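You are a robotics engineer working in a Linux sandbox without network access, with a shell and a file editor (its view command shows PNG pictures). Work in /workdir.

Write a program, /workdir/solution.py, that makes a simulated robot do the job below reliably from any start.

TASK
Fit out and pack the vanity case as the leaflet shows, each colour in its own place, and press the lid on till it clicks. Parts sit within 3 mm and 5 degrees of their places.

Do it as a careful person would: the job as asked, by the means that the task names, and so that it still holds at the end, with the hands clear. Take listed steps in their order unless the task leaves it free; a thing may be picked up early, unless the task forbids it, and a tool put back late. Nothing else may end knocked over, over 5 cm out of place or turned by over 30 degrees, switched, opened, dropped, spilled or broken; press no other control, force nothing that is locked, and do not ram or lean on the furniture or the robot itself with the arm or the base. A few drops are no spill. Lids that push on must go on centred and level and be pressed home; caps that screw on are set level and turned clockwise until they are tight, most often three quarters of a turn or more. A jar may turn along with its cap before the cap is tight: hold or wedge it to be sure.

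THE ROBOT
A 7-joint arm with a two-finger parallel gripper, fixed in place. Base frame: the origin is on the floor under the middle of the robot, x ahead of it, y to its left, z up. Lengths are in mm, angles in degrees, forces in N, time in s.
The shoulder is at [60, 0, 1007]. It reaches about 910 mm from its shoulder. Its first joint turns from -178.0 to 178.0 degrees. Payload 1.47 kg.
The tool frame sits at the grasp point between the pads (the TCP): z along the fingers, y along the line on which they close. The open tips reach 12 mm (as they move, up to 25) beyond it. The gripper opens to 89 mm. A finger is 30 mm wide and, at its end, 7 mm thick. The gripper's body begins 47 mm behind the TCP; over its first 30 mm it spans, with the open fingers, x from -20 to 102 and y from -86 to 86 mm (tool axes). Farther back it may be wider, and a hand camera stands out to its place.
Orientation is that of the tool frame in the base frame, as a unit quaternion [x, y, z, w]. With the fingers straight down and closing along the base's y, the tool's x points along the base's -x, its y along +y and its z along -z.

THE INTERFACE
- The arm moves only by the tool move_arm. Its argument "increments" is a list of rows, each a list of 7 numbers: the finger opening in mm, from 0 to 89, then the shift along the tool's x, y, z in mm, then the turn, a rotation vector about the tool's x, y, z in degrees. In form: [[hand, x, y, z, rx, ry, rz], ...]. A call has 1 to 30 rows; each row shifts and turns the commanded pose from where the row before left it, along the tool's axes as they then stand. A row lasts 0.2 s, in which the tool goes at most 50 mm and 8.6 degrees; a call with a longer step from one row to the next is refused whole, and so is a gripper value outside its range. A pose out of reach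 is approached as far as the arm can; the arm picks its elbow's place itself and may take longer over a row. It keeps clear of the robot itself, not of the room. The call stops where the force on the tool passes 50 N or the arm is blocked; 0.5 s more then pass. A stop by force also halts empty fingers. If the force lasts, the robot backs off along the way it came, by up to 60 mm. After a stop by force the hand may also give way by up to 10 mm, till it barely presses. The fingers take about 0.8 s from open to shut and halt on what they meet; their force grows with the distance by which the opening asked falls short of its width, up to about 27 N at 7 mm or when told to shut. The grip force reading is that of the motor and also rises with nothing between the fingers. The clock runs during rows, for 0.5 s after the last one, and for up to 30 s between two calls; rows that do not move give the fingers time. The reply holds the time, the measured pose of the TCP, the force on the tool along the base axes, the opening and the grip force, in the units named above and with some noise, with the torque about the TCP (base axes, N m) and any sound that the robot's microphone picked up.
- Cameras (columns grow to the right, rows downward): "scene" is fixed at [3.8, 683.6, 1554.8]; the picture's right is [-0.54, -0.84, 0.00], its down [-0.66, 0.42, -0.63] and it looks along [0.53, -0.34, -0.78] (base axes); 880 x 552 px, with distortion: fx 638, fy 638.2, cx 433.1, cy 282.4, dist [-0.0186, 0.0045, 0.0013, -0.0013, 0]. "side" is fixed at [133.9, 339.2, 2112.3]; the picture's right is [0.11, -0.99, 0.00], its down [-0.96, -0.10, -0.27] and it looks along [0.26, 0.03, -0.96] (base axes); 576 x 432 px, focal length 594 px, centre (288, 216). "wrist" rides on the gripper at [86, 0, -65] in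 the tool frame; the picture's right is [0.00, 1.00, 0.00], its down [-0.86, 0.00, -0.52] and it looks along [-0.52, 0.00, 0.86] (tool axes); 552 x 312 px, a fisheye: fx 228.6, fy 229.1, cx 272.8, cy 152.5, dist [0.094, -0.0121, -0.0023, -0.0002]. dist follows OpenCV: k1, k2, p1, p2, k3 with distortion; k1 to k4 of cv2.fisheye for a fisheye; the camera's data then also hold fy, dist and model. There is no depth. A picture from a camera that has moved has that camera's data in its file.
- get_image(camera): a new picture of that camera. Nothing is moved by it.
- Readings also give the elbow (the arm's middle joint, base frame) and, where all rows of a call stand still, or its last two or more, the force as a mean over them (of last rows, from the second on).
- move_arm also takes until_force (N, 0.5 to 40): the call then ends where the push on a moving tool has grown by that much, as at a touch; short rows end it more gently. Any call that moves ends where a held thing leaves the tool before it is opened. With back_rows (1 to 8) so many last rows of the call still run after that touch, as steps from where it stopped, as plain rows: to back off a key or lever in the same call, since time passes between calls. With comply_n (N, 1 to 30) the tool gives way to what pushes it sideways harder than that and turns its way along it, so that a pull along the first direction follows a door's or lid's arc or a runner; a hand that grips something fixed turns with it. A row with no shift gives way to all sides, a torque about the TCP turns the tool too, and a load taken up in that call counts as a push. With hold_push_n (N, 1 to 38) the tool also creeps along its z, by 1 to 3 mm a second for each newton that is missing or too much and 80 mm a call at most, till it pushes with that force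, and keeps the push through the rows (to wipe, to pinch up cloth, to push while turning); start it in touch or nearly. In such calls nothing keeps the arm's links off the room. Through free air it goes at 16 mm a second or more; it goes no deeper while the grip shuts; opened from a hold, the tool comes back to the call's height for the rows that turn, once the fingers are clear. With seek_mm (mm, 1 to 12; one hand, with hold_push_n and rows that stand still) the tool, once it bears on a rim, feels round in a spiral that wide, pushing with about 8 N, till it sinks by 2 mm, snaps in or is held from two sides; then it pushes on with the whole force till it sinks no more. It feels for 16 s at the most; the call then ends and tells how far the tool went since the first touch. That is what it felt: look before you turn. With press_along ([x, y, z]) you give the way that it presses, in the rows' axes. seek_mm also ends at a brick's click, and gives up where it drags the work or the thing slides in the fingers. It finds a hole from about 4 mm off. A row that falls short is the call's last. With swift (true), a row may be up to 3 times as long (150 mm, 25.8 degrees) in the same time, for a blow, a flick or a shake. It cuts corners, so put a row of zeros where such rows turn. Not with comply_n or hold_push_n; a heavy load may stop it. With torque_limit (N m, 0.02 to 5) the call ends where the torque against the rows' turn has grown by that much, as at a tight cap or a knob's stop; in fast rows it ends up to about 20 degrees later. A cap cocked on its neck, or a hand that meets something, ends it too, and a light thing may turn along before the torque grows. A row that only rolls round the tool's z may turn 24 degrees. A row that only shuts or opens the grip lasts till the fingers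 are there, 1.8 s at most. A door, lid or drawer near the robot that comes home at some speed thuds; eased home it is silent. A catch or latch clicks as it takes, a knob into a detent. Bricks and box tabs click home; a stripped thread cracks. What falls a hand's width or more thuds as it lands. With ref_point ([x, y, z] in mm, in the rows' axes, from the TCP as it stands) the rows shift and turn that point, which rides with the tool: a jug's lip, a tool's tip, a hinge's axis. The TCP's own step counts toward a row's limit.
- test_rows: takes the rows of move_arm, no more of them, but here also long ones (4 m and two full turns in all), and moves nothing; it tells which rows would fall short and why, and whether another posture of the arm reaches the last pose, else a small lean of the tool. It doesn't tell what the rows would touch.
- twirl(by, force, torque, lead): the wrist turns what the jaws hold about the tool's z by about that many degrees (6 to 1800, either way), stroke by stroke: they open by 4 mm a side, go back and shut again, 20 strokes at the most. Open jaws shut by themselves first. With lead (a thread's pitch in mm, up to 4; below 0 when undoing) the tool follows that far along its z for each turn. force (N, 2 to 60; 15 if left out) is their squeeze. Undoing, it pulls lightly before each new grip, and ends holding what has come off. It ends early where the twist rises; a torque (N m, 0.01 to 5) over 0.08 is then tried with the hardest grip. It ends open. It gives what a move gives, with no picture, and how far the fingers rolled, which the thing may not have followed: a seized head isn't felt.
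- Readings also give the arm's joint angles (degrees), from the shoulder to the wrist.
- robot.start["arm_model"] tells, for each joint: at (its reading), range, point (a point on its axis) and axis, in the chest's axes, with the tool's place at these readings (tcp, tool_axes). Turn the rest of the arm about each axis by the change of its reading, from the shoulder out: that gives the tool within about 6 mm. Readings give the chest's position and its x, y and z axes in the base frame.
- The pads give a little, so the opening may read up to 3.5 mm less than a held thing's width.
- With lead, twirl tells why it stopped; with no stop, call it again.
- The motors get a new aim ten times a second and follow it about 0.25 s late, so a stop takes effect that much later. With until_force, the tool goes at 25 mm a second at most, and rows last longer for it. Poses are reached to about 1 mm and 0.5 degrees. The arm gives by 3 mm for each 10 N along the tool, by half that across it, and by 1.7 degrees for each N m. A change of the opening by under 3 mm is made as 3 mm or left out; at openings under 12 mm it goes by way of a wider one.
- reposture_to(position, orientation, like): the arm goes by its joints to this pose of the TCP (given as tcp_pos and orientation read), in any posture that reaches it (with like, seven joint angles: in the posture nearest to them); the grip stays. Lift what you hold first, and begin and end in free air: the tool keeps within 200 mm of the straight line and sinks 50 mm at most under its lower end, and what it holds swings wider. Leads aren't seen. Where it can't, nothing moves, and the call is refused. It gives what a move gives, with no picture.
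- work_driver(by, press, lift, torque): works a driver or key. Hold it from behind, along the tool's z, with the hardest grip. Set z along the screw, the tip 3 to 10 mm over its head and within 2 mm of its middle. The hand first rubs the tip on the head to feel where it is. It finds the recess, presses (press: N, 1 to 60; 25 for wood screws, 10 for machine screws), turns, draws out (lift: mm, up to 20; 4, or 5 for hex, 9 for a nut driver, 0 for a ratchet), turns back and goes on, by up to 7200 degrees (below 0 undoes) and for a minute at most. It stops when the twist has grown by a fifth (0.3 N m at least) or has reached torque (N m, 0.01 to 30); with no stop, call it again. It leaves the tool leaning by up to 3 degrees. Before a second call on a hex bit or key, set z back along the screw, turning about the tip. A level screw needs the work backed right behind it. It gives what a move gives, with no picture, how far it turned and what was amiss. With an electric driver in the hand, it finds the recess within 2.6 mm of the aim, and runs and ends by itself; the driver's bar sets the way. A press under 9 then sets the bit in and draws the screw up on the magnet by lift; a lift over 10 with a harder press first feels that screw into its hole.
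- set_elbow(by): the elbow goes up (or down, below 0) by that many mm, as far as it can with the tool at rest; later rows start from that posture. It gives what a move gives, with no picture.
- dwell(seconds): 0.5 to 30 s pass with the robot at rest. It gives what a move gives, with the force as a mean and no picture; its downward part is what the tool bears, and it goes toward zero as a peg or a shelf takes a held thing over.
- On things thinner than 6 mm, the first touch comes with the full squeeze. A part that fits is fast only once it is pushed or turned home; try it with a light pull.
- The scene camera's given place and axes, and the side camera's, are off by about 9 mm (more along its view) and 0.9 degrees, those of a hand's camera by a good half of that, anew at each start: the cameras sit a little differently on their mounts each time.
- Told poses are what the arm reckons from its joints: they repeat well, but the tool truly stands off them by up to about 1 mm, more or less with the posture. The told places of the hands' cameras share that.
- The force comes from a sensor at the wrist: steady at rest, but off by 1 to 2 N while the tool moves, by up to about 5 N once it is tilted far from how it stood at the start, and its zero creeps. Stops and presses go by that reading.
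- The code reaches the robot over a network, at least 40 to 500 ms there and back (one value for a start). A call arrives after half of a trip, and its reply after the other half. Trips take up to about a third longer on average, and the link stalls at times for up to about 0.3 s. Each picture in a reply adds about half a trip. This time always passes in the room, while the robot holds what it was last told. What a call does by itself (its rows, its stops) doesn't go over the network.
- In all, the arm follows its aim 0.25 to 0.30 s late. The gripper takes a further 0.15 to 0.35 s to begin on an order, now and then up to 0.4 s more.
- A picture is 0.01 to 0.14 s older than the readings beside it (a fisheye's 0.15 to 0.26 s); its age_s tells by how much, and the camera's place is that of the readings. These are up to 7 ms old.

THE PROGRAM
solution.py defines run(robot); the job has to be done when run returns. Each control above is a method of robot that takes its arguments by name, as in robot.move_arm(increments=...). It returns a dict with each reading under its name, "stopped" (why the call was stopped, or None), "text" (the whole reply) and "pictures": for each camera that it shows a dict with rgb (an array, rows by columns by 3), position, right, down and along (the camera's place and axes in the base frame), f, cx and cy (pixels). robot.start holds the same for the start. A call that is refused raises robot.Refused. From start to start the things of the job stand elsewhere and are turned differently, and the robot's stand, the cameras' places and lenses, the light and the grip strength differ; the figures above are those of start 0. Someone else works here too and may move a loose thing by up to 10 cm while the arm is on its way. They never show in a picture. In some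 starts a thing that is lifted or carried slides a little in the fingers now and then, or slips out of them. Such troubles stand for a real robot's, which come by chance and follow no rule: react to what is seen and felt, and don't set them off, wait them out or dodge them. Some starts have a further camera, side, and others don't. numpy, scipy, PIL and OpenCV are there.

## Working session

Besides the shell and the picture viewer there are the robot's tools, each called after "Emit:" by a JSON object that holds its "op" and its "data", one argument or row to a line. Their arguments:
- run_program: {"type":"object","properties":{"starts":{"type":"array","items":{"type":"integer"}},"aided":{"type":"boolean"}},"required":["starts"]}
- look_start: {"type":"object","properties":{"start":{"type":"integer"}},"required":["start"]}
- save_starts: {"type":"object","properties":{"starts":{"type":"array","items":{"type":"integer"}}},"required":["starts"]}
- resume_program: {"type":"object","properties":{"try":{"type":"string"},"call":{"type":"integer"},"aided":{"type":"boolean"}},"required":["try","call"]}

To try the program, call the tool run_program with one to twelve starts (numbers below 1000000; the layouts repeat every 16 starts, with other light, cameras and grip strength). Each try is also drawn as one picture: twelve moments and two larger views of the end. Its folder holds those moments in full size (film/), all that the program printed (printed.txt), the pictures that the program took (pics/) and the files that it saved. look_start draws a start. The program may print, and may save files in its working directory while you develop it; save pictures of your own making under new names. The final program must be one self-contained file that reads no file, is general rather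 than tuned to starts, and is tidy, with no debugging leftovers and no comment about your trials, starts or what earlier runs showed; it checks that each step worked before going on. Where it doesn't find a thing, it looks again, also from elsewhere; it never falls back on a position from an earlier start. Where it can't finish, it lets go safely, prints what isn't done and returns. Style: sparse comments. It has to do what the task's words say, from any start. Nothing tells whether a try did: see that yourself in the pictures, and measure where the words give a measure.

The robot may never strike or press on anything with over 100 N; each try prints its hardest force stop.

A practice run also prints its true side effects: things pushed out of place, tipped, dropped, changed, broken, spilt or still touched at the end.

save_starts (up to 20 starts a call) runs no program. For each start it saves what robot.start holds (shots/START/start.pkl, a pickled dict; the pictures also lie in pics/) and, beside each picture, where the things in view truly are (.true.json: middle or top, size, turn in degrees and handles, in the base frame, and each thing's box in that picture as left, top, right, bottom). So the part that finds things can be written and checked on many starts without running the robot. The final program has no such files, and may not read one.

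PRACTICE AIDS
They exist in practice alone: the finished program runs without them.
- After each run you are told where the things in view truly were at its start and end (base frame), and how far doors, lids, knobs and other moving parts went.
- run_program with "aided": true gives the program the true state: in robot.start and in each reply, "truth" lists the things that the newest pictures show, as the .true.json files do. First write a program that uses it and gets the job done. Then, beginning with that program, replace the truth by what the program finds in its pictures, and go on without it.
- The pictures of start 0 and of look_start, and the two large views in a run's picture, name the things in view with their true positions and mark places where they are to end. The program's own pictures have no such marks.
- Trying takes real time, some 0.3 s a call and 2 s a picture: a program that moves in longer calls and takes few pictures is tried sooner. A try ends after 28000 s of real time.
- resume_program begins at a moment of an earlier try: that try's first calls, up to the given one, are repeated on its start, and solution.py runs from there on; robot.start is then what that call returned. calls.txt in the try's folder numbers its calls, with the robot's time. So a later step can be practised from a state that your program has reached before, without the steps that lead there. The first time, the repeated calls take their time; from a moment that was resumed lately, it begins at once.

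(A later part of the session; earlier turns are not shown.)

View /workdir/v/a.png

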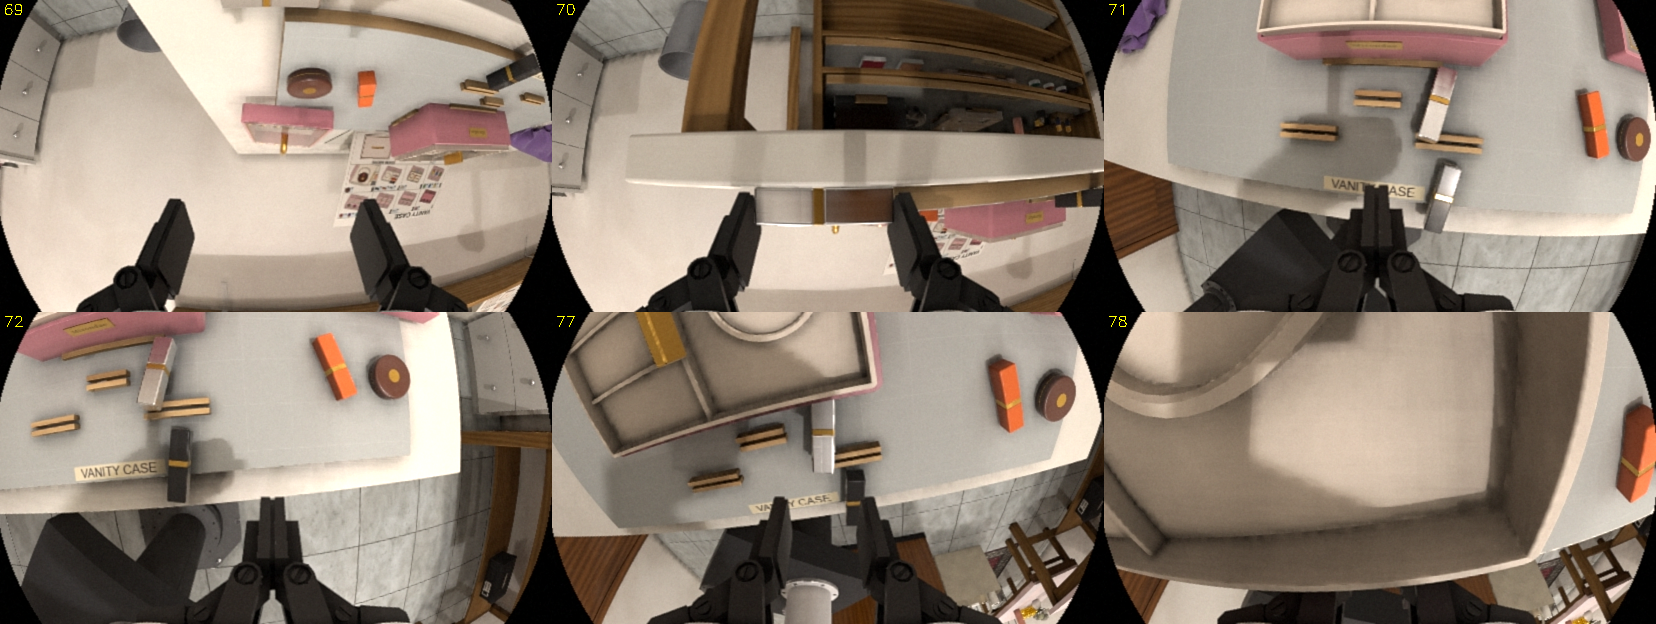

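```bash
cd /workdir; wc -l src/*.py; cat build.sh; cat src/a_geom.py src/b1_models.py
```

```text
   226 src/a_geom.py
   129 src/b1_models.py
   273 src/b2_view.py
   225 src/b3_search.py
   161 src/c_arm.py
   370 src/d_plan.py
   284 src/e_scene.py
   479 src/f_pack.py
  2147 total
#!/bin/bash
cd /workdir
if [ "$1" = final ]; then cat src/*.py | grep -v '#D$' > solution.py; else cat src/*.py dev/tail.py > solution.py; fi
python3 -c "import ast;ast.parse(open('/workdir/solution.py').read())" && wc -l solution.py
"""Fits out and packs the vanity case as its leaflet shows, then presses the lid home."""
import collections
import contextlib
import copy
import functools
import itertools

import cv2
import numpy as np
from scipy.spatial.transform import Rotation

X, Y, Z = np.eye(3)
inv = np.linalg.inv


class Trouble(Exception):
    """A step that did not work."""


class Cramped(Trouble):
    """A thing that the fingers cannot get at."""


# ---------------------------------------------------------------- geometry

def unit(v):
    return v / (np.linalg.norm(v, axis=-1, keepdims=True) + 1e-12)


def rot(vector):
    return cv2.Rodrigues(np.radians(np.asarray(vector, float)))[0]


def rotvec(R):
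    return Rotation.from_matrix(R[:3, :3]).as_rotvec(degrees=True)


def pose(p=(0, 0, 0), R=None):
    T = np.eye(4)
    T[:3, 3] = p
    if R is not None:
        T[:3, :3] = R
    return T


def apply(T, points):
    return np.asarray(points, float) @ T[:3, :3].T + T[:3, 3]


def shifted(T, by):
    return pose(T[:3, 3] + by, T[:3, :3])


def turned(T, by, about):
    """T turned by a rotation vector (degrees) about a point."""
    R = rot(by)
    return pose(about + R @ (T[:3, 3] - about), R @ T[:3, :3])


def wrap(angle):
    return (angle + 180) % 360 - 180


def bearing(v):
    return np.degrees(np.arctan2(v[1], v[0]))


def angle_between(a, b):
    return np.degrees(np.arccos(np.clip(unit(a) @ unit(b), -1, 1)))


def swing(a, b):
    """The least rotation vector that takes direction a to b."""
    axis = np.cross(a, b)
    if np.linalg.norm(axis) < 1e-9:
        axis = np.cross(a, X if abs(a[0]) < 0.9 else Y)
    return unit(axis) * angle_between(a, b)


def downward(heading, pitch=0.0, roll=0.0):
    """Tool axes with x toward heading; pitch points the fingers toward the camera's side."""
    return rot(Z * heading) @ rot(X * 180) @ rot(Y * pitch) @ rot(X * roll)


def heading_of(R):
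    """The heading that tool axes have once their lean is taken out."""
    return bearing((R[0, 0] - R[1, 1], R[1, 0] + R[0, 1]))


class Solid:
    """Painted boxes and cylinders (about their own z)."""
    FIELDS = ("middle", "axes", "half", "round", "paint", "edges")

    def __init__(self, *columns):
        self.middle, self.axes, self.half, self.round, self.paint, self.edges = map(np.asarray, columns)

    def __add__(self, other):
        return Solid(*(np.concatenate([getattr(self, f), getattr(other, f)]) for f in self.FIELDS))

    def __getitem__(self, which):
        return Solid(*(getattr(self, f)[which] for f in self.FIELDS))

    def __len__(self):
        return len(self.half)

    def at(self, T):
        return Solid(apply(T, self.middle), T[:3, :3] @ self.axes, self.half, self.round, self.paint, self.edges)

    def distances(self, points):
        """Signed distance from each point to each piece."""
        flat = self.axes.transpose(1, 0, 2).reshape(3, -1).astype(np.float32)
        offset = np.einsum("mi,mij->mj", self.middle, self.axes).astype(np.float32)
        q = np.abs((points.astype(np.float32) @ flat).reshape(len(points), -1, 3) - offset)
        q[:, self.round, 0] = np.hypot(q[:, self.round, 0], q[:, self.round, 1])
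        q[:, self.round, 1] = -1e3
        q -= self.half.astype(np.float32)
        inside = np.minimum(np.maximum(np.maximum(q[..., 0], q[..., 1]), q[..., 2]), 0)
        np.maximum(q, 0, out=q)
        return np.sqrt(np.einsum("nmi,nmi->nm", q, q)) + inside

    def near(self, points, margin):
        middle = (points.min(0) + points.max(0)) / 2
        return self[self.distances(middle[None])[0] < np.linalg.norm(points - middle, axis=1).max() + margin]

    def cast(self, eye, rays, shrink=0.0):
        """Depth, piece and surface normal where each ray first hits."""
        o = np.einsum("mi,mij->mj", eye - self.middle, self.axes)
        d = (rays @ self.axes.transpose(1, 0, 2).reshape(3, -1)).reshape(len(rays), -1, 3) + 1e-12
        half = np.maximum(self.half - shrink, 0.01)
        middle, spread = -o / d, np.abs(half / d)
        r = self.round
        a = d[:, r, 0] ** 2 + d[:, r, 1] ** 2
        b = (d[:, r, 0] * o[r, 0] + d[:, r, 1] * o[r, 1]) / a
        square = b * b - (o[r, 0] ** 2 + o[r, 1] ** 2 - half[r, 0] ** 2) / a
        middle[:, r, :2] = -b[..., None]
        spread[:, r, :2] = (np.sign(square) * np.sqrt(np.abs(square)))[..., None]
        enter = middle - spread
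        depth = enter.max(2)
        depth[(depth > (middle + spread).min(2)) | (depth < 0)] = 1e5
        piece, rows = depth.argmin(1), np.arange(len(rays))
        depth, face = depth[rows, piece], enter[rows, piece].argmax(1)
        hit = o[piece] + depth[:, None] * d[rows, piece]
        normal = np.where((r[piece] & (face < 2))[:, None], hit * [1, 1, 0], hit * np.eye(3)[face])
        return depth, piece, np.einsum("nij,nj->ni", self.axes[piece], unit(normal))

    def skin(self, spacing):
        """Points all over the pieces, with their normals, areas and pieces."""
        found = []
        for k, half in enumerate(self.half):
            ticks = [spread(-h, h, spacing) for h in half]
            for axis, sign in itertools.product(range(3), (-1, 1)):
                if axis == 2 or not self.round[k]:
                    P = np.array(list(itertools.product(*(t if i != axis else [sign * half[i]] for i, t in enumerate(ticks)))))
                    area = 4 * half.prod() / half[axis] / len(P)
                    P = P[np.hypot(P[:, 0], P[:, 1]) < half[0]] if self.round[k] else P
                    found.append((k, P, 0 * P + sign * np.eye(3)[axis], area))
            if self.round[k]:
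                out = circle(half[0], spacing)
                P = np.concatenate([out * half[0] + z * Z for z in ticks[2]])
                found.append((k, P, np.tile(out, (len(ticks[2]), 1)), 4 * np.pi * half[0] * half[2] / len(P)))
        return [np.concatenate(column) for column in zip(*(
            (self.middle[k] + P @ self.axes[k].T, N @ self.axes[k].T, np.full(len(P), area), np.full(len(P), k))
            for k, P, N, area in found))]

    def creases(self, spacing, eye=None, every=False):
        """Points on the pieces' edges, with their tangents, the normals on both sides and their pieces."""
        found = []
        for k, half in enumerate(self.half):
            lines = []
            if self.round[k]:
                out = circle(half[0], spacing)
                lines += [(out * half[0] + s * half[2] * Z, np.cross(Z, out), out, s * Z) for s in (-1, 1)]
                if eye is not None:
                    e = (eye - self.middle[k]) @ self.axes[k]
                    across = np.degrees(np.arccos(min(1.0, half[0] / np.hypot(e[0], e[1]))))
                    for side in (-1, 1):
                        n = rot(Z * (bearing(e) + side * across))[:, 0]
                        lines.append((n * half[0] + spread(-half[2], half[2], spacing)[:, None] * Z, Z, n, n))
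            else:
                for axis, s, t in itertools.product(range(3), (-1, 1), (-1, 1)):
                    along, a, b = np.roll(np.eye(3), -axis, axis=0)
                    lines.append(((s * a + t * b) * half + spread(-half[axis], half[axis], spacing)[:, None] * along,
                                  along, s * a, t * b))
            for P, *vectors in lines:
                if every or self.edges[k] in ("all", "outline") or (self.edges[k] == "top" and P[:, 2].min() > half[2] - 1e-6):
                    found.append([self.middle[k] + P @ self.axes[k].T, *((0 * P + v) @ self.axes[k].T for v in vectors),
                                  np.full(len(P), k)])
        return [np.concatenate(column) for column in zip(*found)]


def spread(low, high, spacing):
    count = max(1, int(round((high - low) / spacing)))
    return low + (np.arange(count) + 0.5) * (high - low) / count


def circle(radius, spacing):
    a = spread(0, 2 * np.pi, min(spacing / radius, 0.6))
    return np.column_stack([np.cos(a), np.sin(a), 0 * a])


def box(x, y, z, paint="dark", edges="all"):
    """A number stands for the span from minus to plus that number."""
    spans = np.array([(-s, s) if np.isscalar(s) else sorted(s) for s in (x, y, z)], float)
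    return Solid([spans.mean(1)], [np.eye(3)], [np.diff(spans)[:, 0] / 2], [False], [paint], [edges])


def drum(radius, z, paint="dark", edges="all"):
    piece = box(radius, radius, z, paint, edges)
    piece.round[:] = True
    return piece


def along(piece, a, b):
    """A piece made by piece(length) on the z axis, laid from point a to point b."""
    a, b = np.array(a, float), np.array(b, float)
    return piece(np.linalg.norm(b - a)).at(pose(a, rot(swing(Z, b - a))))


def union(pieces):
    pieces = list(pieces)
    return sum(pieces[1:], pieces[0])


def frame(x, y, wall, z, paint, edges="top"):
    return union(piece for s in (-1, 1) for piece in (
        box(x, (s * y, s * (y - wall)), z, paint, edges), box((s * x, s * (x - wall)), y, z, paint, edges)))


# ---------------------------------------------------------------- the things
# Each has its origin in the middle of its underside. The case's x runs along it, its y to the back.

WORK_HEIGHTS = (700, 820)
BOARD_HEIGHT, RIM, BAND = 18.0, 70.0, -3.05
HOLDERS = {"long": (0, -120, 25), "left": (-78, -160, 35), "right": (78, -160, 35)}
# Log brightness, red against green, and yellow against blue, all against the grey board.
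TONES = {paint: np.float32(values) for paint, values in {
    "board": (0, 0, 0), "table": (0.25, 0.04, 0.04), "wood": (-0.45, 0.27, 0.4), "paper": (0.3, 0.06, 0.06),
    "pink": (0, 0.52, 0.11), "cream": (0.25, 0.08, 0.09), "gold": (0, 0.3, 0.8), "glass": (0.09, 0.1, 0.06),
    "red": (-0.55, 0.9, 0.4), "purple": (-0.6, 0.4, -0.38), "teal": (-0.5, -0.58, -0.24), "green": (-0.1, -0.35, 0.3),
    "blue": (-0.25, -0.35, -0.52), "yellow": (0.1, 0.21, 0.97), "label": (0.2, 0.05, 0.09), "black": (-0.95, 0.02, 0.01),
    "orange": (-0.05, 0.8, 0.87), "silver": (0.35, 0.02, 0.02), "brown": (-0.4, 0.38, 0.28), "dark": (-1.4, 0, 0)}.items()}
LYING = {"bottle": 102.5, "pot": 90.0, "divider": 90.0, "compact": 90.0}
PALE = ("cream", "glass", "label", "silver")


def fingertip(opening):
    return np.sqrt(55 ** 2 - (opening / 2 - 9) ** 2) - 29.9


def hand_solid(opening, whole=True):
    pad, tip = opening / 2, fingertip(opening)
    pieces = []
    for s in (-1, 1):
        pivot = (0, s * (pad + 12.5), tip - 47)
        knuckle = (0, s * (pad + 49 - opening / 8), tip - 68 - opening / 6.5)
        pieces += [box(15, (s * pad, s * (pad + 7)), (tip - 41, tip)),
                   box(8, (s * pad, s * (pad + 13.5)), (tip - 41, tip - 5)),
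                   box(15, (s * (pad + 4), s * (pad + 19)), (tip - 54, tip - 41)),
                   along(lambda n: box(8, 8, (0, n + 4)), pivot, knuckle),
                   along(lambda n: box(15, 6, (0, n)), pivot, (0, s * 20, -73))]
        if whole:
            pieces.append(along(lambda n: box(8, 8, (0, n)), knuckle, (0, s * 40, -88)))
    pieces.append(box(26, 53, (-90, -47)))
    if whole:
        pieces += [box(37, 53, (-160, -90)), drum(50, (-280, -160)), box((-58, -30), 18, (-123, -87)),
                   box((78, 111), 16, (-101, -62)), along(lambda n: box(6, 6, (0, n)), (37, 0, -125), (90, 0, -88))]
    return union(pieces)


def case_solid():
    pieces = [frame(110, 75, 5, (0, 70), "pink"), box(110, 75, (0, 5), "pink", "")]
    for s, t in itertools.product((-1, 1), repeat=2):
        pieces += [box((s * 105, s * 97), (t * 70, t * 62), (5, 62), "pink", ""),
                   box((s * 105, s * 99), (t * 2, t * 5), (5, 44), "pink", "")]
        pieces += [box((t * 35 + r * 2, t * 35 + r * 5), (s * 70, s * 64), (5, 44), "pink", "") for r in (-1, 1)]
    return union(pieces)


def bench_solid():
    """The table, the work board with its stops and holders, and the leaflet, about the case."""
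    leaflet = box((-255, 185), 3, (0, 305), "paper").at(pose((0, 185, -BOARD_HEIGHT), rot(X * -28)))
    return union([box((-900, 490), (-262, 450), (-60, -BOARD_HEIGHT), "table"),
                  box(365, (-230, 110), (-BOARD_HEIGHT, 0), "board"), leaflet,
                  *(box(66, (s * 76, s * 84), (0, 10), "wood") + box((s * 111, s * 119), 45, (0, 10), "wood") for s in (-1, 1)),
                  *(box((x - half, x + half), (y + s * 2, y + s * 8), (0, 10), "wood")
                    for x, y, half in HOLDERS.values() for s in (-1, 1))])


def bottle_solid(paint):
    return union([drum(13.6, (1, 12), paint, "outline"), drum(14.8, (12, 20.5), paint, "outline"),
                  drum(10, (20.5, 27), paint, ""), drum(7.5, (27, 53.5), "gold")])


def pot_solid(paint):
    return union([drum(18.8, (0.6, 6.5), paint, "outline"), drum(19.4, (6.5, 27), "label"), drum(19.5, (27, 47.4), paint)])


def lipstick_solid(paint):
    return union(box(x, 9.6, (0.6, 19.4), p) for x, p in (((-36.3, -5.8), paint), ((-5.8, -0.3), "gold"), ((-0.3, 36.3), paint)))


def compact_solid():
    return union([drum(27.2, (0, 16.5), "brown"), drum(8, (10, 16.7), "gold", "top")])


def tray_solid():
    ring = [box(1.5, 8.3, (4, 10), "cream", "top").at(pose(55.5 * X + 31 * out, rot(Z * bearing(out)))) for out in circle(31, 16)]
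    return union([frame(104, 69, 3, (0, 18.3), "cream"), box(103, 68, (0, 4), "cream", ""),
                  box(2, 67, (4, 12), "cream", "top"), box(3.5, 24.5, (12, 34.5), "gold", "outline"), *ring,
                  *(box((-102, -1), (s * 20.5, s * 23.5), (4, 10), "cream", "top") for s in (-1, 1))])


def lid_solid():
    tube = [((-29, 0, 62), (29, 0, 62))]
    for s in (-1, 1):
        tube += [((s * 27, 0, 62), (s * 38.7, 0, 54)), ((s * 38.7, 0, 56), (s * 38.7, 0, 30))]
    return union([frame(109.8, 74.8, 5.5, (0.5, 30.4), "pink", "all"), frame(104.3, 69.3, 4.5, (27, 30.8), "gold"),
                  box(104, 69, (27, 30), "glass", ""), *(along(lambda n: drum(5.7, (0, n), "gold", "outline"), a, b) for a, b in tube)])


class Thing:
    def __init__(self, name, kind, solid, keys, place):
        self.name, self.kind, self.solid, self.keys, self.place = name, kind, solid, keys, place
        self.corners = solid.creases(5, every=True)[0]
        self.middle = (self.corners.min(0) + self.corners.max(0)) / 2
        self.size = self.corners.max(0) - self.corners.min(0)
        self.round = kind in ("bottle", "pot", "compact")
        self.snug = kind in ("divider", "tray", "compact", "lid")
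        self.T, self.rolled = None, 0
        self.done, self.lost = False, True

    def centre(self, T=None):
        return apply(self.T if T is None else T, self.middle)

    def tilt(self):
        return angle_between(self.T[:3, 2], Z)

    def fallen(self):
        return self.kind in LYING and self.tilt() > 40


def leaflet_steps():
    """The parts in the leaflet's order, each with its place in the case."""
    yield Thing("long divider", "divider", box(104.5, 1.5, (0, 40), "cream"), ["cream"], pose((0, 0, 5)))
    for side, x in (("left", -35), ("right", 35)):
        yield Thing(f"{side} short divider", "divider", box(69.5, 1.5, (0, 40), "cream"), ["cream"], pose((x, 0, 5), rot(Z * 90)))
    for paint, x in (("red", -70), ("purple", 0), ("teal", 70)):
        yield Thing(f"{paint} bottle", "bottle", bottle_solid(paint), [paint], pose((x, 35, 5)))
    for paint, x in (("green", -70), ("blue", 0), ("yellow", 70)):
        yield Thing(f"{paint} pot", "pot", pot_solid(paint), [paint], pose((x, -35, 5)))
    yield Thing("tray", "tray", tray_solid(), ["gold"], pose((0, 0, 62)))
    for paint, keys, y in (("silver", ["gold", "silver"], -44.7), ("orange", ["orange"], 0), ("black", ["gold", "black"], 44.7)):
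        yield Thing(f"{paint} lipstick", "lipstick", lipstick_solid(paint), keys, pose((-51.5, y, 66)))
    yield Thing("compact", "compact", compact_solid(), ["gold", "brown"], pose((55.3, 0, 66)))
    yield Thing("lid", "lid", lid_solid(), ["gold"], pose((0, 0, 70)))
```

```bash
cd /workdir; cat src/c_arm.py src/d_plan.py
```

```text
# ---------------------------------------------------------------- the arm

SHOULDER_TO_WRIST, WRIST_OFFSET, WRIST_TO_TCP = 648.0, 76.0, 247.0
GIVE, GIVE_IN_TURN = np.array([0.2, 0.2, 0.4]), 1.2
CAMERA = pose([86, 0, -65], np.column_stack([Y, unit(np.array([-0.856, 0, -0.517])), unit(np.array([-0.517, 0, 0.856]))]))


class Arm:
    def __init__(self, robot):
        self.robot = robot
        model = robot.start["arm_model"]
        chest = pose(robot.start["chest position"], np.array(robot.start["chest axes"]).T)
        self.shoulder = apply(chest, model["point"][0])
        self.opening = 89.0
        self.heard = ""
        self.read(robot.start)
        self.aim = self.T

    def read(self, reply):
        self.reply = reply
        self.T = pose(reply["tcp_pos"], Rotation.from_quat(reply["orientation"]).as_matrix())
        self.width = reply["grip_width"]
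        self.force = np.array(reply["contact_force"], float)
        self.moment = np.array(reply["moment"], float)
        self.heard += str(reply.get("heard") or "")

    def order(self, control, **arguments):
        try:
            self.read(control(**arguments))
        except self.robot.Refused as refusal:
            raise Trouble(f"the robot refused: {refusal}") from None

    def slack(self, T):
        """Roughly how far inside the arm's reach a pose lies."""
        d = T[:3, 3] - WRIST_TO_TCP * T[:3, 2] - self.shoulder
        along = d @ T[:3, 2]
        across = np.linalg.norm(d - along * T[:3, 2])
        return SHOULDER_TO_WRIST - np.hypot(along, across - WRIST_OFFSET)

    def within_reach(self, T, about=None, slack=8.0):
        """T, leant about a point just as far as the arm needs to reach it."""
        about = T[:3, 3] if about is None else about
        axis = unit(np.cross(about - self.shoulder, Z))
        for _ in range(100):
            if self.slack(T) >= slack:
                break
            T = turned(T, 0.5 * axis, about)
        return T

    def outward(self, p):
        return bearing(p - self.shoulder)

    def twist(self, T, near=0.0):
        """The tool's heading from the outward direction; of its equals the one closest to near."""
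        return near + wrap(heading_of(T) - self.outward(T[:3, 3]) - near)

    def present_twist(self):
        return self.twist(self.T, -self.reply["joint angles"][6])

    def path(self, A, twist_a, B, twist_b, step, turn, ease=True):
        """Poses along the straight line from A to B, with the heading wound from one twist to the other."""
        heading, lean_a, lean_b = heading_of(A), swing(-Z, A[:3, 2]), swing(-Z, B[:3, 2])
        spin = twist_b - twist_a + wrap(self.outward(B[:3, 3]) - self.outward(A[:3, 3]))
        shift = B[:3, 3] - A[:3, 3]
        rows = max(np.linalg.norm(shift) / step, np.hypot(abs(spin), np.linalg.norm(lean_b - lean_a)) * 1.08 / turn)
        count = int(rows) + 1
        speed = np.ones(count)
        if ease and rows > 0.5:
            speed = np.concatenate([[0.3, 0.7], np.ones(count - 1), [0.7, 0.3]])
        return [pose(A[:3, 3] + s * shift, rot(lean_a + s * (lean_b - lean_a)) @ downward(heading + s * spin))
                for s in np.cumsum(speed) / speed.sum()]

    def rows(self, poses):
        steps = [inv(a) @ b for a, b in zip([self.aim] + poses, poses)]
        return [[float(x) for x in (self.opening, *d[:3, 3], *rotvec(d))] for d in steps]

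    def route(self, goals, step, turn, ease=True):
        """Poses through goals, each a pose or a pose with its twist."""
        A, twist_a, poses = self.aim, self.twist(self.aim, self.present_twist()), []
        for goal in goals:
            B, twist_b = goal if isinstance(goal, tuple) else (goal, self.twist(goal, twist_a))
            poses += self.path(A, twist_a, B, twist_b, step, turn, ease)
            A, twist_a = B, twist_b
        return poses

    def can_follow(self, goals):
        for turn in (30, 60, 120):
            rows = self.rows(self.route(goals, 2000, turn, ease=False))
            if len(rows) <= 30:
                break
        try:
            text = self.robot.test_rows(increments=rows)["text"]
            if "every row is in reach" not in text: note("test", text[:300], np.array(self.reply["joint angles"]))  #D
            return "every row is in reach" in text
        except self.robot.Refused:
            return False

    def move(self, *goals, step=40.0, turn=8.0, ease=True, **options):
        """Goes through the goals and comes to rest. Returns why it stopped short, or None."""
        poses = self.route(goals, step, turn, ease)
        rows = self.rows(poses + poses[-1:] * 2)
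        for first in range(0, len(rows), 30):
            self.order(self.robot.move_arm, increments=rows[first:first + 30], **options)
            stopped = self.reply["stopped"] or ("out of reach" if "out of reach" in self.reply["text"] else None)
            if stopped:
                self.wait()
                self.aim = self.T
                return stopped
        miss = inv(poses[-1]) @ self.T
        pressing = np.linalg.norm(self.force) > 7
        share = 1.0 if "hold_push_n" in options else 0.0 if pressing else 1.0 if np.linalg.norm(miss[:3, 3]) > 6 else 0.25
        self.aim = poses[-1] @ pose(share * miss[:3, 3], rot(share * rotvec(miss)))
        return None

    def go(self, *goals, **options):
        stopped = self.move(*goals, **options)
        if stopped:
            raise Trouble(f"the arm stopped: {stopped}")

    def bear(self, push, force, moment):
        """Moves the aim by what the arm gives, till it pushes straight down that much harder than at some readings."""
        for _ in range(4):
            excess, R = self.force - force - push * Z, self.T[:3, :3]
            if np.linalg.norm(excess) < 2.5:
                break
            yielded = turned(self.aim, GIVE_IN_TURN * (self.moment - moment), self.aim[:3, 3])
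            self.go(shifted(yielded, R @ (GIVE * (excess @ R))), step=1.5, ease=False)
            note("bear", self.force, self.moment, self.heard)  #D

    def seek(self, force, width):
        """Bears down and feels round for a way in."""
        self.order(self.robot.move_arm, increments=[[self.opening] + [0.0] * 6] * 5, hold_push_n=force, seek_mm=width,
                   press_along=(-self.T[2, :3]).tolist())
        note("seek", self.reply["stopped"], self.force)  #D
        self.wait()
        self.aim = self.T

    def contorted(self):
        """True if the wrist or the upper arm has rolled over, which costs reach."""
        joints = self.reply["joint angles"]
        return abs(joints[4]) > 100 or abs(joints[2]) > 100

    def straighten(self, height):
        """Swings into the plain posture, high over the bench."""
        heading = self.outward(self.T[:3, 3])
        with contextlib.suppress(Trouble):
            self.order(self.robot.reposture_to, position=(self.shoulder * [1, 1, 0] + rot(Z * heading) @ (450, 0, height)).tolist(),
                       orientation=Rotation.from_matrix(downward(heading)).as_quat().tolist(),
                       like=[float(heading), -10.0, 0.0, 100.0, 0.0, 90.0, 0.0])
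        self.wait()
        self.aim = self.T
        note("straightened", np.array(self.reply["joint angles"]))  #D

    def wait(self, seconds=0.5):
        self.order(self.robot.dwell, seconds=seconds)

    def grip(self, opening):
        self.opening = float(np.clip(opening, 0, 89))
        self.order(self.robot.move_arm, increments=[[self.opening] + [0.0] * 6] * 2)


# ---------------------------------------------------------------- choosing grips

NEVER = float("inf")


class Grip:
    """The tool's pose on a thing, which it pinches at a point that lies depth behind the fingertips.
    On a thin thing the tips graze what it lies on."""

    def __init__(self, at, depth, width, heading, pitch=0.0, roll=0.0, cost=0.0, grazes=False):
        R = downward(heading, 0, roll) @ rot(Y * pitch)
        self.T = pose(at + (depth - fingertip(width)) * R[:, 2], R)
        self.pinch, self.width, self.cost, self.grazes = (fingertip(width) - depth) * Z, width, cost, grazes


def both_ways(*values):
    return sorted({s * value for value in values for s in (-1, 1)})


def end_grips(length, depth):
    """Grips on the two ends of a round thing that lies."""
    return [Grip((0, 0, length / 2), depth, length, heading, 0, roll, cost=3) for heading in (0, 180) for roll in (-90, 90)]


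def side_grips(z, width, over):
    """Grips from above on a round thing that lies, turned over by some angle."""
    return [Grip((0, 0, z), depth - abs(lean) / 6, width, 0, side * (over + lean), cost=cost)
            for depth, cost in ((5, 1), (1, 2.5)) for lean in both_ways(0, 12, 24, 36) for side in (-1, 1)]


def edge_grips(thing):
    """Grips across a fallen divider, which reach just past its lower edge. If it lies much askew in them,
    the squeeze stands it up, which is harmless only while its top edge is the higher one."""
    end, tipped = thing.size[0] / 2 - 5, np.degrees(np.arctan2(-thing.T[2, 2], abs(thing.T[2, 1])))
    grips = []
    askews = (np.clip(tipped, -32, 17), 0) if abs(tipped) > 8 else (tipped,)
    for askew, x, pitch, side in itertools.product(askews, np.linspace(-end, end, 13), both_ways(0, 8, 16), (-1, 1)):
        depth = max(1.5, 20 * np.sin(np.radians(abs(askew)))) - 15 * np.sin(np.radians(abs(pitch)))
        if abs(x - 15 * np.sign(pitch)) <= end:
            grips.append(Grip((x, 0, 20), depth, 40, 0, pitch, side * (90 + askew), abs(x) / 30 + abs(pitch) / 5, grazes=True))
    return grips


def grips_for(thing):
    leans, slants, steep = both_ways(0, 6, 12, 18, 25), both_ways(32, 40), both_ways(35, 45, 55, 90)
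    if thing.kind == "divider":
        faces = [Grip((x, 0, z), depth, 3, 0, pitch, cost=cost + abs(x) / 40 + (x / 60) ** 4)
                 for z, depth, cost in ((28, 12, 0), (35, 12, 1), (35, 5, 2.4))
                 for x in both_ways(0, 22, 44, 62, 80) if abs(x) < thing.size[0] / 2 - 22 for pitch in leans]
        return [grip for grip in faces if grip.pinch[2] < 18] + edge_grips(thing) if thing.fallen() else faces
    if thing.kind == "bottle":
        return ([Grip((0, 0, 42), 9, 16, 0, pitch) for pitch in leans + steep]
                + [Grip((0, 0, 15), depth, 32, 0, pitch, cost=cost) for depth, cost in ((2, 1), (-1, 2)) for pitch in both_ways(45, 52, 59)]
                + (side_grips(15, 32, 102) + side_grips(38, 16, 102) + end_grips(54, 2) if thing.fallen() else []))
    if thing.kind == "pot":
        return ([Grip((0, 0, z), depth, 40, 0, pitch, cost=cost)
                 for z, depth, cost in ((33, 9, 0), (39, 9, 0.4), (43, 6, 1.5), (45, 3, 5)) for pitch in leans]
                + [Grip((0, 0, 34), 8, 40, 0, pitch) for pitch in steep]
                + [Grip((0, 0, 16), 6, 40, 0, pitch, cost=1) for pitch in both_ways(125, 135, 145)]
                + (side_grips(24, 40, 90) + end_grips(48, 6) if thing.fallen() else []))
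    if thing.kind == "compact":
        return [grip for z, cost in ((10, 0), (12, 1), (14.5, 2.5)) for pitch in leans + slants
                for grip in (Grip((0, 0, z), 4, 56, 0, pitch, cost=cost), Grip((0, 0, 16.5 - z), 4, 56, 0, 180 + pitch, cost=cost))]
    if thing.kind == "lipstick":
        return ([Grip((0, 0, z), 4, width, heading + flip, pitch, cost=cost + extra)
                 for z, cost in ((8, 0), (12, 0.3), (15, 2), (17.5, 4)) for width, heading, extra in ((20, 0, 0), (74, 90, 1.5))
                 for flip in (0, 180) for pitch in leans]
                + [Grip((0, 0, z), depth, 74, heading, pitch, cost=cost) for z, depth, cost in ((14, 2, 2), (16, 2, 2.5), (12, -1, 3))
                   for heading in (-90, 90) for pitch in both_ways(35, 42, 49, 56) if thing.rolled])
    if thing.kind == "tray":
        return [Grip((0, 0, 26), 8, 8, heading, pitch) for heading in (-90, 90) for pitch in leans + slants]
    return [Grip((0, 0, 62), 9, 12, 0, pitch, roll) for pitch in leans + slants for roll in leans + slants]


def equivalents(thing, T):
    """Poses that serve as well as T, each with a cost. A lipstick may be taken or left tipped on an edge."""
    if thing.kind == "lipstick":
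        return [(T @ turned(pose(abs(tip) / 6.5 * Z), tip * X, 14 * Z), (tip / 4.5) ** 2) for tip in both_ways(0, 6, 12)]
    spins = range(0, 360, 15) if thing.round else (0,) if thing.kind == "tray" else (0, 180)
    return [(T @ pose(R=rot(Z * spin)), 0.0) for spin in spins]


def upmost(thing, T):
    """The same pose of a symmetric thing, with its axes turned as nearly upward as they go."""
    if thing.round:
        return T @ pose(R=rot(Z * bearing(T[2]))) if angle_between(T[:3, 2], Z) > 8 else T
    if thing.kind == "lipstick":
        return max((T @ turned(np.eye(4), a * X, thing.middle) for a in (0, 90, 180, 270)), key=lambda A: A[2, 2])
    return T


def raised(thing):
    """A fallen divider's pose once a finger under its top edge has tipped it up a little."""
    T = thing.T
    lack, side = 30 - np.degrees(np.arctan2(T[2, 2], abs(T[2, 1]))), np.sign(T[2, 1])
    return T @ turned(np.eye(4), -side * lack * X, -1.5 * side * Y) if thing.kind == "divider" and lack > 0 else T


def entry(thing, grip, tool, opening):
    """Where the open fingers pass a thing: lower than the pick if one of them has to get under a fallen divider."""
    drop = (apply(thing.T, 40 * Z) - apply(raised(thing), 40 * Z)) * (grip.width == 3)
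    up = tool[:3, 1] * np.sign(tool[2, 1])
    return shifted(tool, drop + up * min(-drop @ up, opening / 2 - 4.5))


def motion_between(thing, A, B):
    """The motion that takes a thing from one pose to another, without a round thing's spin."""
    if not thing.round:
        return B @ inv(A)
    return shifted(turned(np.eye(4), swing(A[:3, 2], B[:3, 2]), thing.centre(A)), thing.centre(B) - thing.centre(A))


@functools.cache
def hand_points(opening):
    """Points on each finger and on the rest of the hand, with the margin that each group needs."""
    hand = hand_solid(opening)
    finger = (np.abs(hand.middle[:, 0]) < 1) & (hand.middle[:, 2] > -15)
    groups = [(hand[finger & (s * hand.middle[:, 1] > 0)], 3, 0.5) for s in (-1, 1)] + [(hand[~finger], 10, 4.0)]
    found = []
    for solid, spacing, margin in groups:
        P = np.vstack([solid.skin(spacing)[0], solid.creases(spacing)[0]])
        found.append((P[solid.distances(P).min(1) > -0.1], margin))
    return found


def clearance(T, opening, world):
    gap = 10.0
    for points, margin in hand_points(opening):
        points = apply(T, points)
        near = world.near(points, gap + margin)
        if len(near):
            gap = min(gap, near.distances(points).min() - margin)
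    return gap


def way_out(T):
    """The way up along which the pads slide past a thing."""
    return unit(Z - T[2, 1] * T[:3, 1])


class Stop:
    """One end of a move: where the thing is, the tool on it, and how wide the fingers open there."""

    def __init__(self, T, grip, cost):
        self.T, self.tool, self.cost, self.opening = T, T @ grip.T, cost, None


class Planner:
    def __init__(self, arm, thing, world):
        self.arm, self.thing, self.world = arm, thing, world
        self.refused = []

    def strain(self, T):
        """What a pose of the tool costs the arm."""
        slack, lean = self.arm.slack(T), angle_between(T[:3, 2], -Z)
        if slack < 4 or lean > 62 or abs(T[2, 1]) > 0.88:
            return NEVER
        twist = abs(self.arm.twist(T))
        if twist > 140 or any(np.linalg.norm(T[:3, 3] - A[:3, 3]) < 20 and np.linalg.norm(rotvec(T @ inv(A))) < 20 for A in self.refused):
            return NEVER
        wrist = np.linalg.norm((T[:3, 3] - WRIST_TO_TCP * T[:3, 2] - self.arm.shoulder)[:2])
        return (max(25 - slack, 0) / 12) ** 2 + (max(twist - 80, 0) / 45) ** 2 + (lean / 25) ** 2 + (max(320 - wrist, 0) / 50) ** 2

    def crowding(self, T, grip, picking):
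        """What the nearness of other things costs, and the opening that does best."""
        width = grip.width
        if grip.grazes:
            if picking and clearance(shifted(T, 2.2 * way_out(T)), width + 3, self.world) < 0.6:
                return NEVER, None
            T = shifted(T, 5 * way_out(T))
        if not picking and self.thing.kind in ("lipstick", "compact"):
            T = shifted(T, 4.5 * Z)  # The fingers may come to rest on the tray a moment before the thing does.
        closed = clearance(T, width, self.world)
        world = self.world + self.thing.solid.at(self.thing.T) if picking else self.world
        steps = (0,) if abs(T[2, 1]) < 0.05 and not picking else (0, 15, 30)
        best = NEVER, None
        for extra, cost in ((18, 0), (28, 0.1), (12, 0.1), (7, 0.3), (4, 3))[2 * grip.grazes:] if picking else ((9, 0), (4, 0.4)):
            if closed < 0.6 or cost + max(6 / closed - 1, 0) >= best[0]:
                break
            opening = int(np.clip(width + extra, 14, 89))
            passing = entry(self.thing, grip, T, opening) if picking else T
            gap = min(closed, *(clearance(shifted(passing, step * way_out(T)), opening, world) for step in steps))
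            if gap >= 0.6:
                best = min(best, (cost + max(6 / gap - 1, 0), opening), key=lambda option: option[0])
        return best

    def stops(self, grip, poses):
        found = [Stop(T, grip, cost + self.strain(T @ grip.T)) for T, cost in poses]
        return sorted((stop for stop in found if stop.cost < NEVER), key=lambda stop: stop.cost)

    def best_stop(self, grip, stops, picking, limit=NEVER):
        best = None
        for stop in stops:
            if stop.cost >= limit:
                break
            cost, stop.opening = self.crowding(stop.tool, grip, picking)
            stop.cost += cost
            if stop.cost < limit:
                best, limit = stop, stop.cost
        return best

    def picks(self, grip):
        thing = self.thing
        return self.stops(grip, equivalents(thing, raised(thing) if grip.width == 3 else upmost(thing, thing.T)))

    def least_pick_cost(self, scooping=False):
        least = NEVER
        for grip in grips_for(self.thing):
            pick = not (scooping and grip.grazes) and self.best_stop(grip, self.picks(grip), True, least - grip.cost)
            least = grip.cost + pick.cost if pick else least
        return least

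    def least_put_cost(self, goals):
        """What the best grip and put would cost if the thing could be picked up in any way."""
        least = NEVER
        for grip in grips_for(self.thing):
            put = self.best_stop(grip, self.stops(grip, goals), False, least - grip.cost)
            least = grip.cost + put.cost if put else least
        return least

    def best(self, goals, put_limit=NEVER):
        """The cheapest grip with its pick and its put, for a move to one of the goals (poses with costs)."""
        thing, options, best, limit = self.thing, [], None, NEVER
        for grip in grips_for(thing):
            picks = self.picks(grip)
            puts = self.stops(grip, goals) if picks else []
            if puts:
                options.append((grip.cost + picks[0].cost + puts[0].cost, grip, picks, puts))
        for least, grip, picks, puts in sorted(options, key=lambda option: option[0]):
            if least >= limit:
                break
            pick = self.best_stop(grip, picks, True, limit - grip.cost - puts[0].cost)
            put = pick and self.best_stop(grip, puts, False, min(limit - pick.cost, put_limit) - grip.cost)
            if put:
                best, limit = (grip, pick, put), grip.cost + pick.cost + put.cost
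        note("plan", limit, best and (best[0].cost, best[1].cost, best[2].cost, best[1].opening, best[2].opening))  #D
        return best

    def best_halt(self, places, goals):
        """The like for a move to one of some places, if possible one from which a goal can be reached."""
        first = plan = self.best(places)
        for _ in range(12):
            if not plan or self.supposing(plan[2].T).best(goals):
                break
            places = [(T, cost) for T, cost in places if mismatch(self.thing, T, plan[2].T) > 5]
            plan = self.best(places)
        return plan or first

    def best_nudge(self, goal):
        """The like for a move so short that the hand keeps its hold and its heading."""
        best, limit = None, NEVER
        source = upmost(self.thing, self.thing.T)
        motion = motion_between(self.thing, source, goal)
        for grip in grips_for(self.thing):
            pick = self.best_stop(grip, self.stops(grip, equivalents(self.thing, source)), True, limit - grip.cost)
            put = pick and self.best_stop(grip, self.stops(grip, [(motion @ pick.T, 0)]), False)
            if put:
                best, limit = (grip, pick, put), grip.cost + pick.cost
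        note("nudge", limit)  #D
        return best

    def halts(self, bench):
        """Poses with costs in which the thing could be set down on the board."""
        kind = self.thing.kind
        return self.free_places(bench, [(rot(Z * heading), abs(wrap(heading) if kind != "lid" else wrap(2 * heading) / 2) / 60)
                                        for heading in ((0,) if self.thing.round else range(0, 360, 45))])

    def lying_halts(self, bench):
        """The like for a round thing that is to stay on its side, in places where it can be stood up from."""
        thing = self.thing
        ways = [(rot(Z * heading) @ rot(Y * LYING[thing.kind]), 0) for heading in range(0, 360, 45)]
        upright, found = self.halts(bench), []
        for T, cost in sorted(self.free_places(bench, ways, spun=False), key=lambda place: place[1]):
            plan = len(found) < 8 and mismatch(thing, T, thing.T) > 40 and self.supposing(T).best(upright)
            if plan:
                found.append((T, cost + sum(step.cost for step in plan)))
        return [(T, cost) for place, cost in found for T, _ in equivalents(thing, place)]

    def unrolling_halts(self, bench):
        """The like for a lipstick that is to be turned back by the quarter turn that it has rolled."""
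        back = turned(pose(), -self.thing.rolled * X, self.thing.middle)
        return [(A @ back, cost + extra) for T, cost in self.halts(bench) for A, extra in equivalents(self.thing, T)]

    def upturned_halts(self, bench):
        return self.free_places(bench, [(rot(X * 180), 0)])

    def corner_halts(self, case):
        """The like for a fallen divider: flat on a corner of the case, where a finger gets under its top edge."""
        found = []
        for x, y, heading in itertools.product((-96, 96), (-61, 61), range(-180, 1, 45)):
            T = case @ pose((x, y, RIM + 1.5), rot(Z * heading)) @ pose(-20 * X, np.column_stack([Y, Z, X]))
            found.append((self.supposing(T).least_pick_cost(scooping=True), T))
        return [(shifted(A @ turned(pose(), tip * X, 20 * Z), abs(tip) / 3 * Z), cost + abs(tip) / 2)
                for cost, T in found
                for A, _ in equivalents(self.thing, T) for tip in both_ways(0, 7)]

    def supposing(self, T):
        """A planner for the time when the thing lies at T."""
        later = copy.copy(self.thing)
        later.T = T
        return Planner(self.arm, later, self.world)

    def obstacles(self):
        return self.world[~np.isin(self.world.paint, ("board", "table"))]

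    def best_push(self, bench):
        """A pose for the shut fingers behind the thing, and a shift that brings it where it can be gripped."""
        thing, obstacles = self.thing, self.obstacles()
        points = apply(thing.T, thing.corners)
        if thing.round:
            headings = [(bearing(thing.T[:3, 2]) + turn, 5 * (thing.fallen() and turn % 180 > 0)) for turn in range(0, 360, 20)]
        else:
            headings = [(bearing(thing.T[:3, 0]) + turn, 5 * (turn % 90 > 0)) for turn in range(0, 360, 30)]
        touching = min(obstacles.distances(points + 2 * Z).min(), 0) - 0.5
        best, limit = None, NEVER
        for length, (heading, wayward) in itertools.product((15, 30, 45, 60, 80, 110, 150), headings):
            shift = length * rot(Z * heading) @ X
            x, y, _ = apply(inv(bench), thing.centre() + shift)
            if length / 12 + wayward > limit or y < -215 or abs(x) > 345 or any(
                    obstacles.distances(points + 2 * Z + share * shift).min() < touching for share in spread(0, 1.1, 5 / length)):
                continue
            tool = self.pusher(points, shift)
            if tool is not None:
                cost = length / 12 + wayward + max(self.supposing(shifted(thing.T, share * shift)).least_pick_cost() for share in (0.85, 1))
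                if cost < limit:
                    best, limit = (tool, shift + 5 * unit(shift)), cost
        note("push", limit, best and best[1] @ bench[:3, :3])  #D
        return best

    def pusher(self, points, shift):
        """The lowest pose from which the flat of the shut fingers can push some points along."""
        ahead = unit(shift)
        rear = points[points @ ahead < (points @ ahead).min() + 4]
        low, high = rear[:, 2].min(), rear[:, 2].max()
        behind = rear.mean(0) + ((rear @ ahead).min() - rear.mean(0) @ ahead - 17) * ahead
        for level, aside, flip in itertools.product((low - 5, low, low + 6, low + 13), (0, -5, 5, -10, 10), (-90, 90)):
            tip = np.append(behind[:2], level) + aside * np.cross(Z, ahead)
            upright = pose(tip + fingertip(0) * Z, downward(bearing(ahead) + flip))
            R = min((self.arm.within_reach(shifted(upright, s), tip + s, 12) for s in (0 * shift, shift)), key=lambda T: -T[2, 2])[:3, :3]
            tool = pose(tip - fingertip(0) * R[:, 2] + np.abs(R[2, :2]) @ (15, 7) * Z, R)
            if level < high - 2.5 and self.strain(tool) < 7 and clearance(tool, 0, self.thing.solid.at(self.thing.T)) > 2 and all(
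                    clearance(shifted(tool, share * (shift + 10 * ahead) + 2.2 * Z), 0, self.world) > 0.6 for share in np.linspace(0, 1, 8)):
                return tool
        return None

    def free_places(self, bench, ways, spun=True):
        thing, goals, obstacles = self.thing, [], self.obstacles().at(inv(bench))
        taken = np.vstack([obstacles.skin(25)[0], obstacles.creases(10, every=True)[0]])
        taken = np.float32(taken[(taken[:, 2] > 0) & (taken[:, 2] < 80)])
        grid = np.array(list(itertools.product(range(-340, 341, 20), range(-200, 91, 20), [0])))
        remote = np.linalg.norm(apply(bench, grid) - thing.centre(), axis=1) / 400 \
            + np.maximum(np.linalg.norm(apply(bench, grid) - self.arm.shoulder, axis=1) - 680, 0) / 40
        for R, cost in ways:
            outline = thing.corners @ R.T
            lift = -outline[:, 2].min() * Z * (R[2, 2] < 0.5)
            low, high = grid + outline.min(0), grid + outline.max(0)
            inside = np.min([365 + low[:, 0], 365 - high[:, 0], 230 + low[:, 1], 110 - high[:, 1]], axis=0)
            local = taken @ R - thing.middle
            room = np.array([np.linalg.norm(np.maximum(np.abs(local - (p + lift) @ R) - thing.size / 2, 0), axis=1).min()
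                             if edge > 3 else 0 for p, edge in zip(grid, inside)])
            costs = np.where(room > 8, np.maximum(60 - room, 0) / 15 + np.maximum(40 - inside, 0) / 20 + remote, NEVER)
            for _ in range(6 if len(ways) == 1 else 2):
                k = costs.argmin()
                if costs[k] < NEVER:
                    place = bench @ pose(grid[k] + lift, R)
                    goals += [(T, cost + costs[k]) for T, extra in (equivalents(thing, place) if spun else [(place, 0)]) if not extra]
                costs[np.linalg.norm(grid - grid[k], axis=1) < 70] = NEVER
        return goals
```

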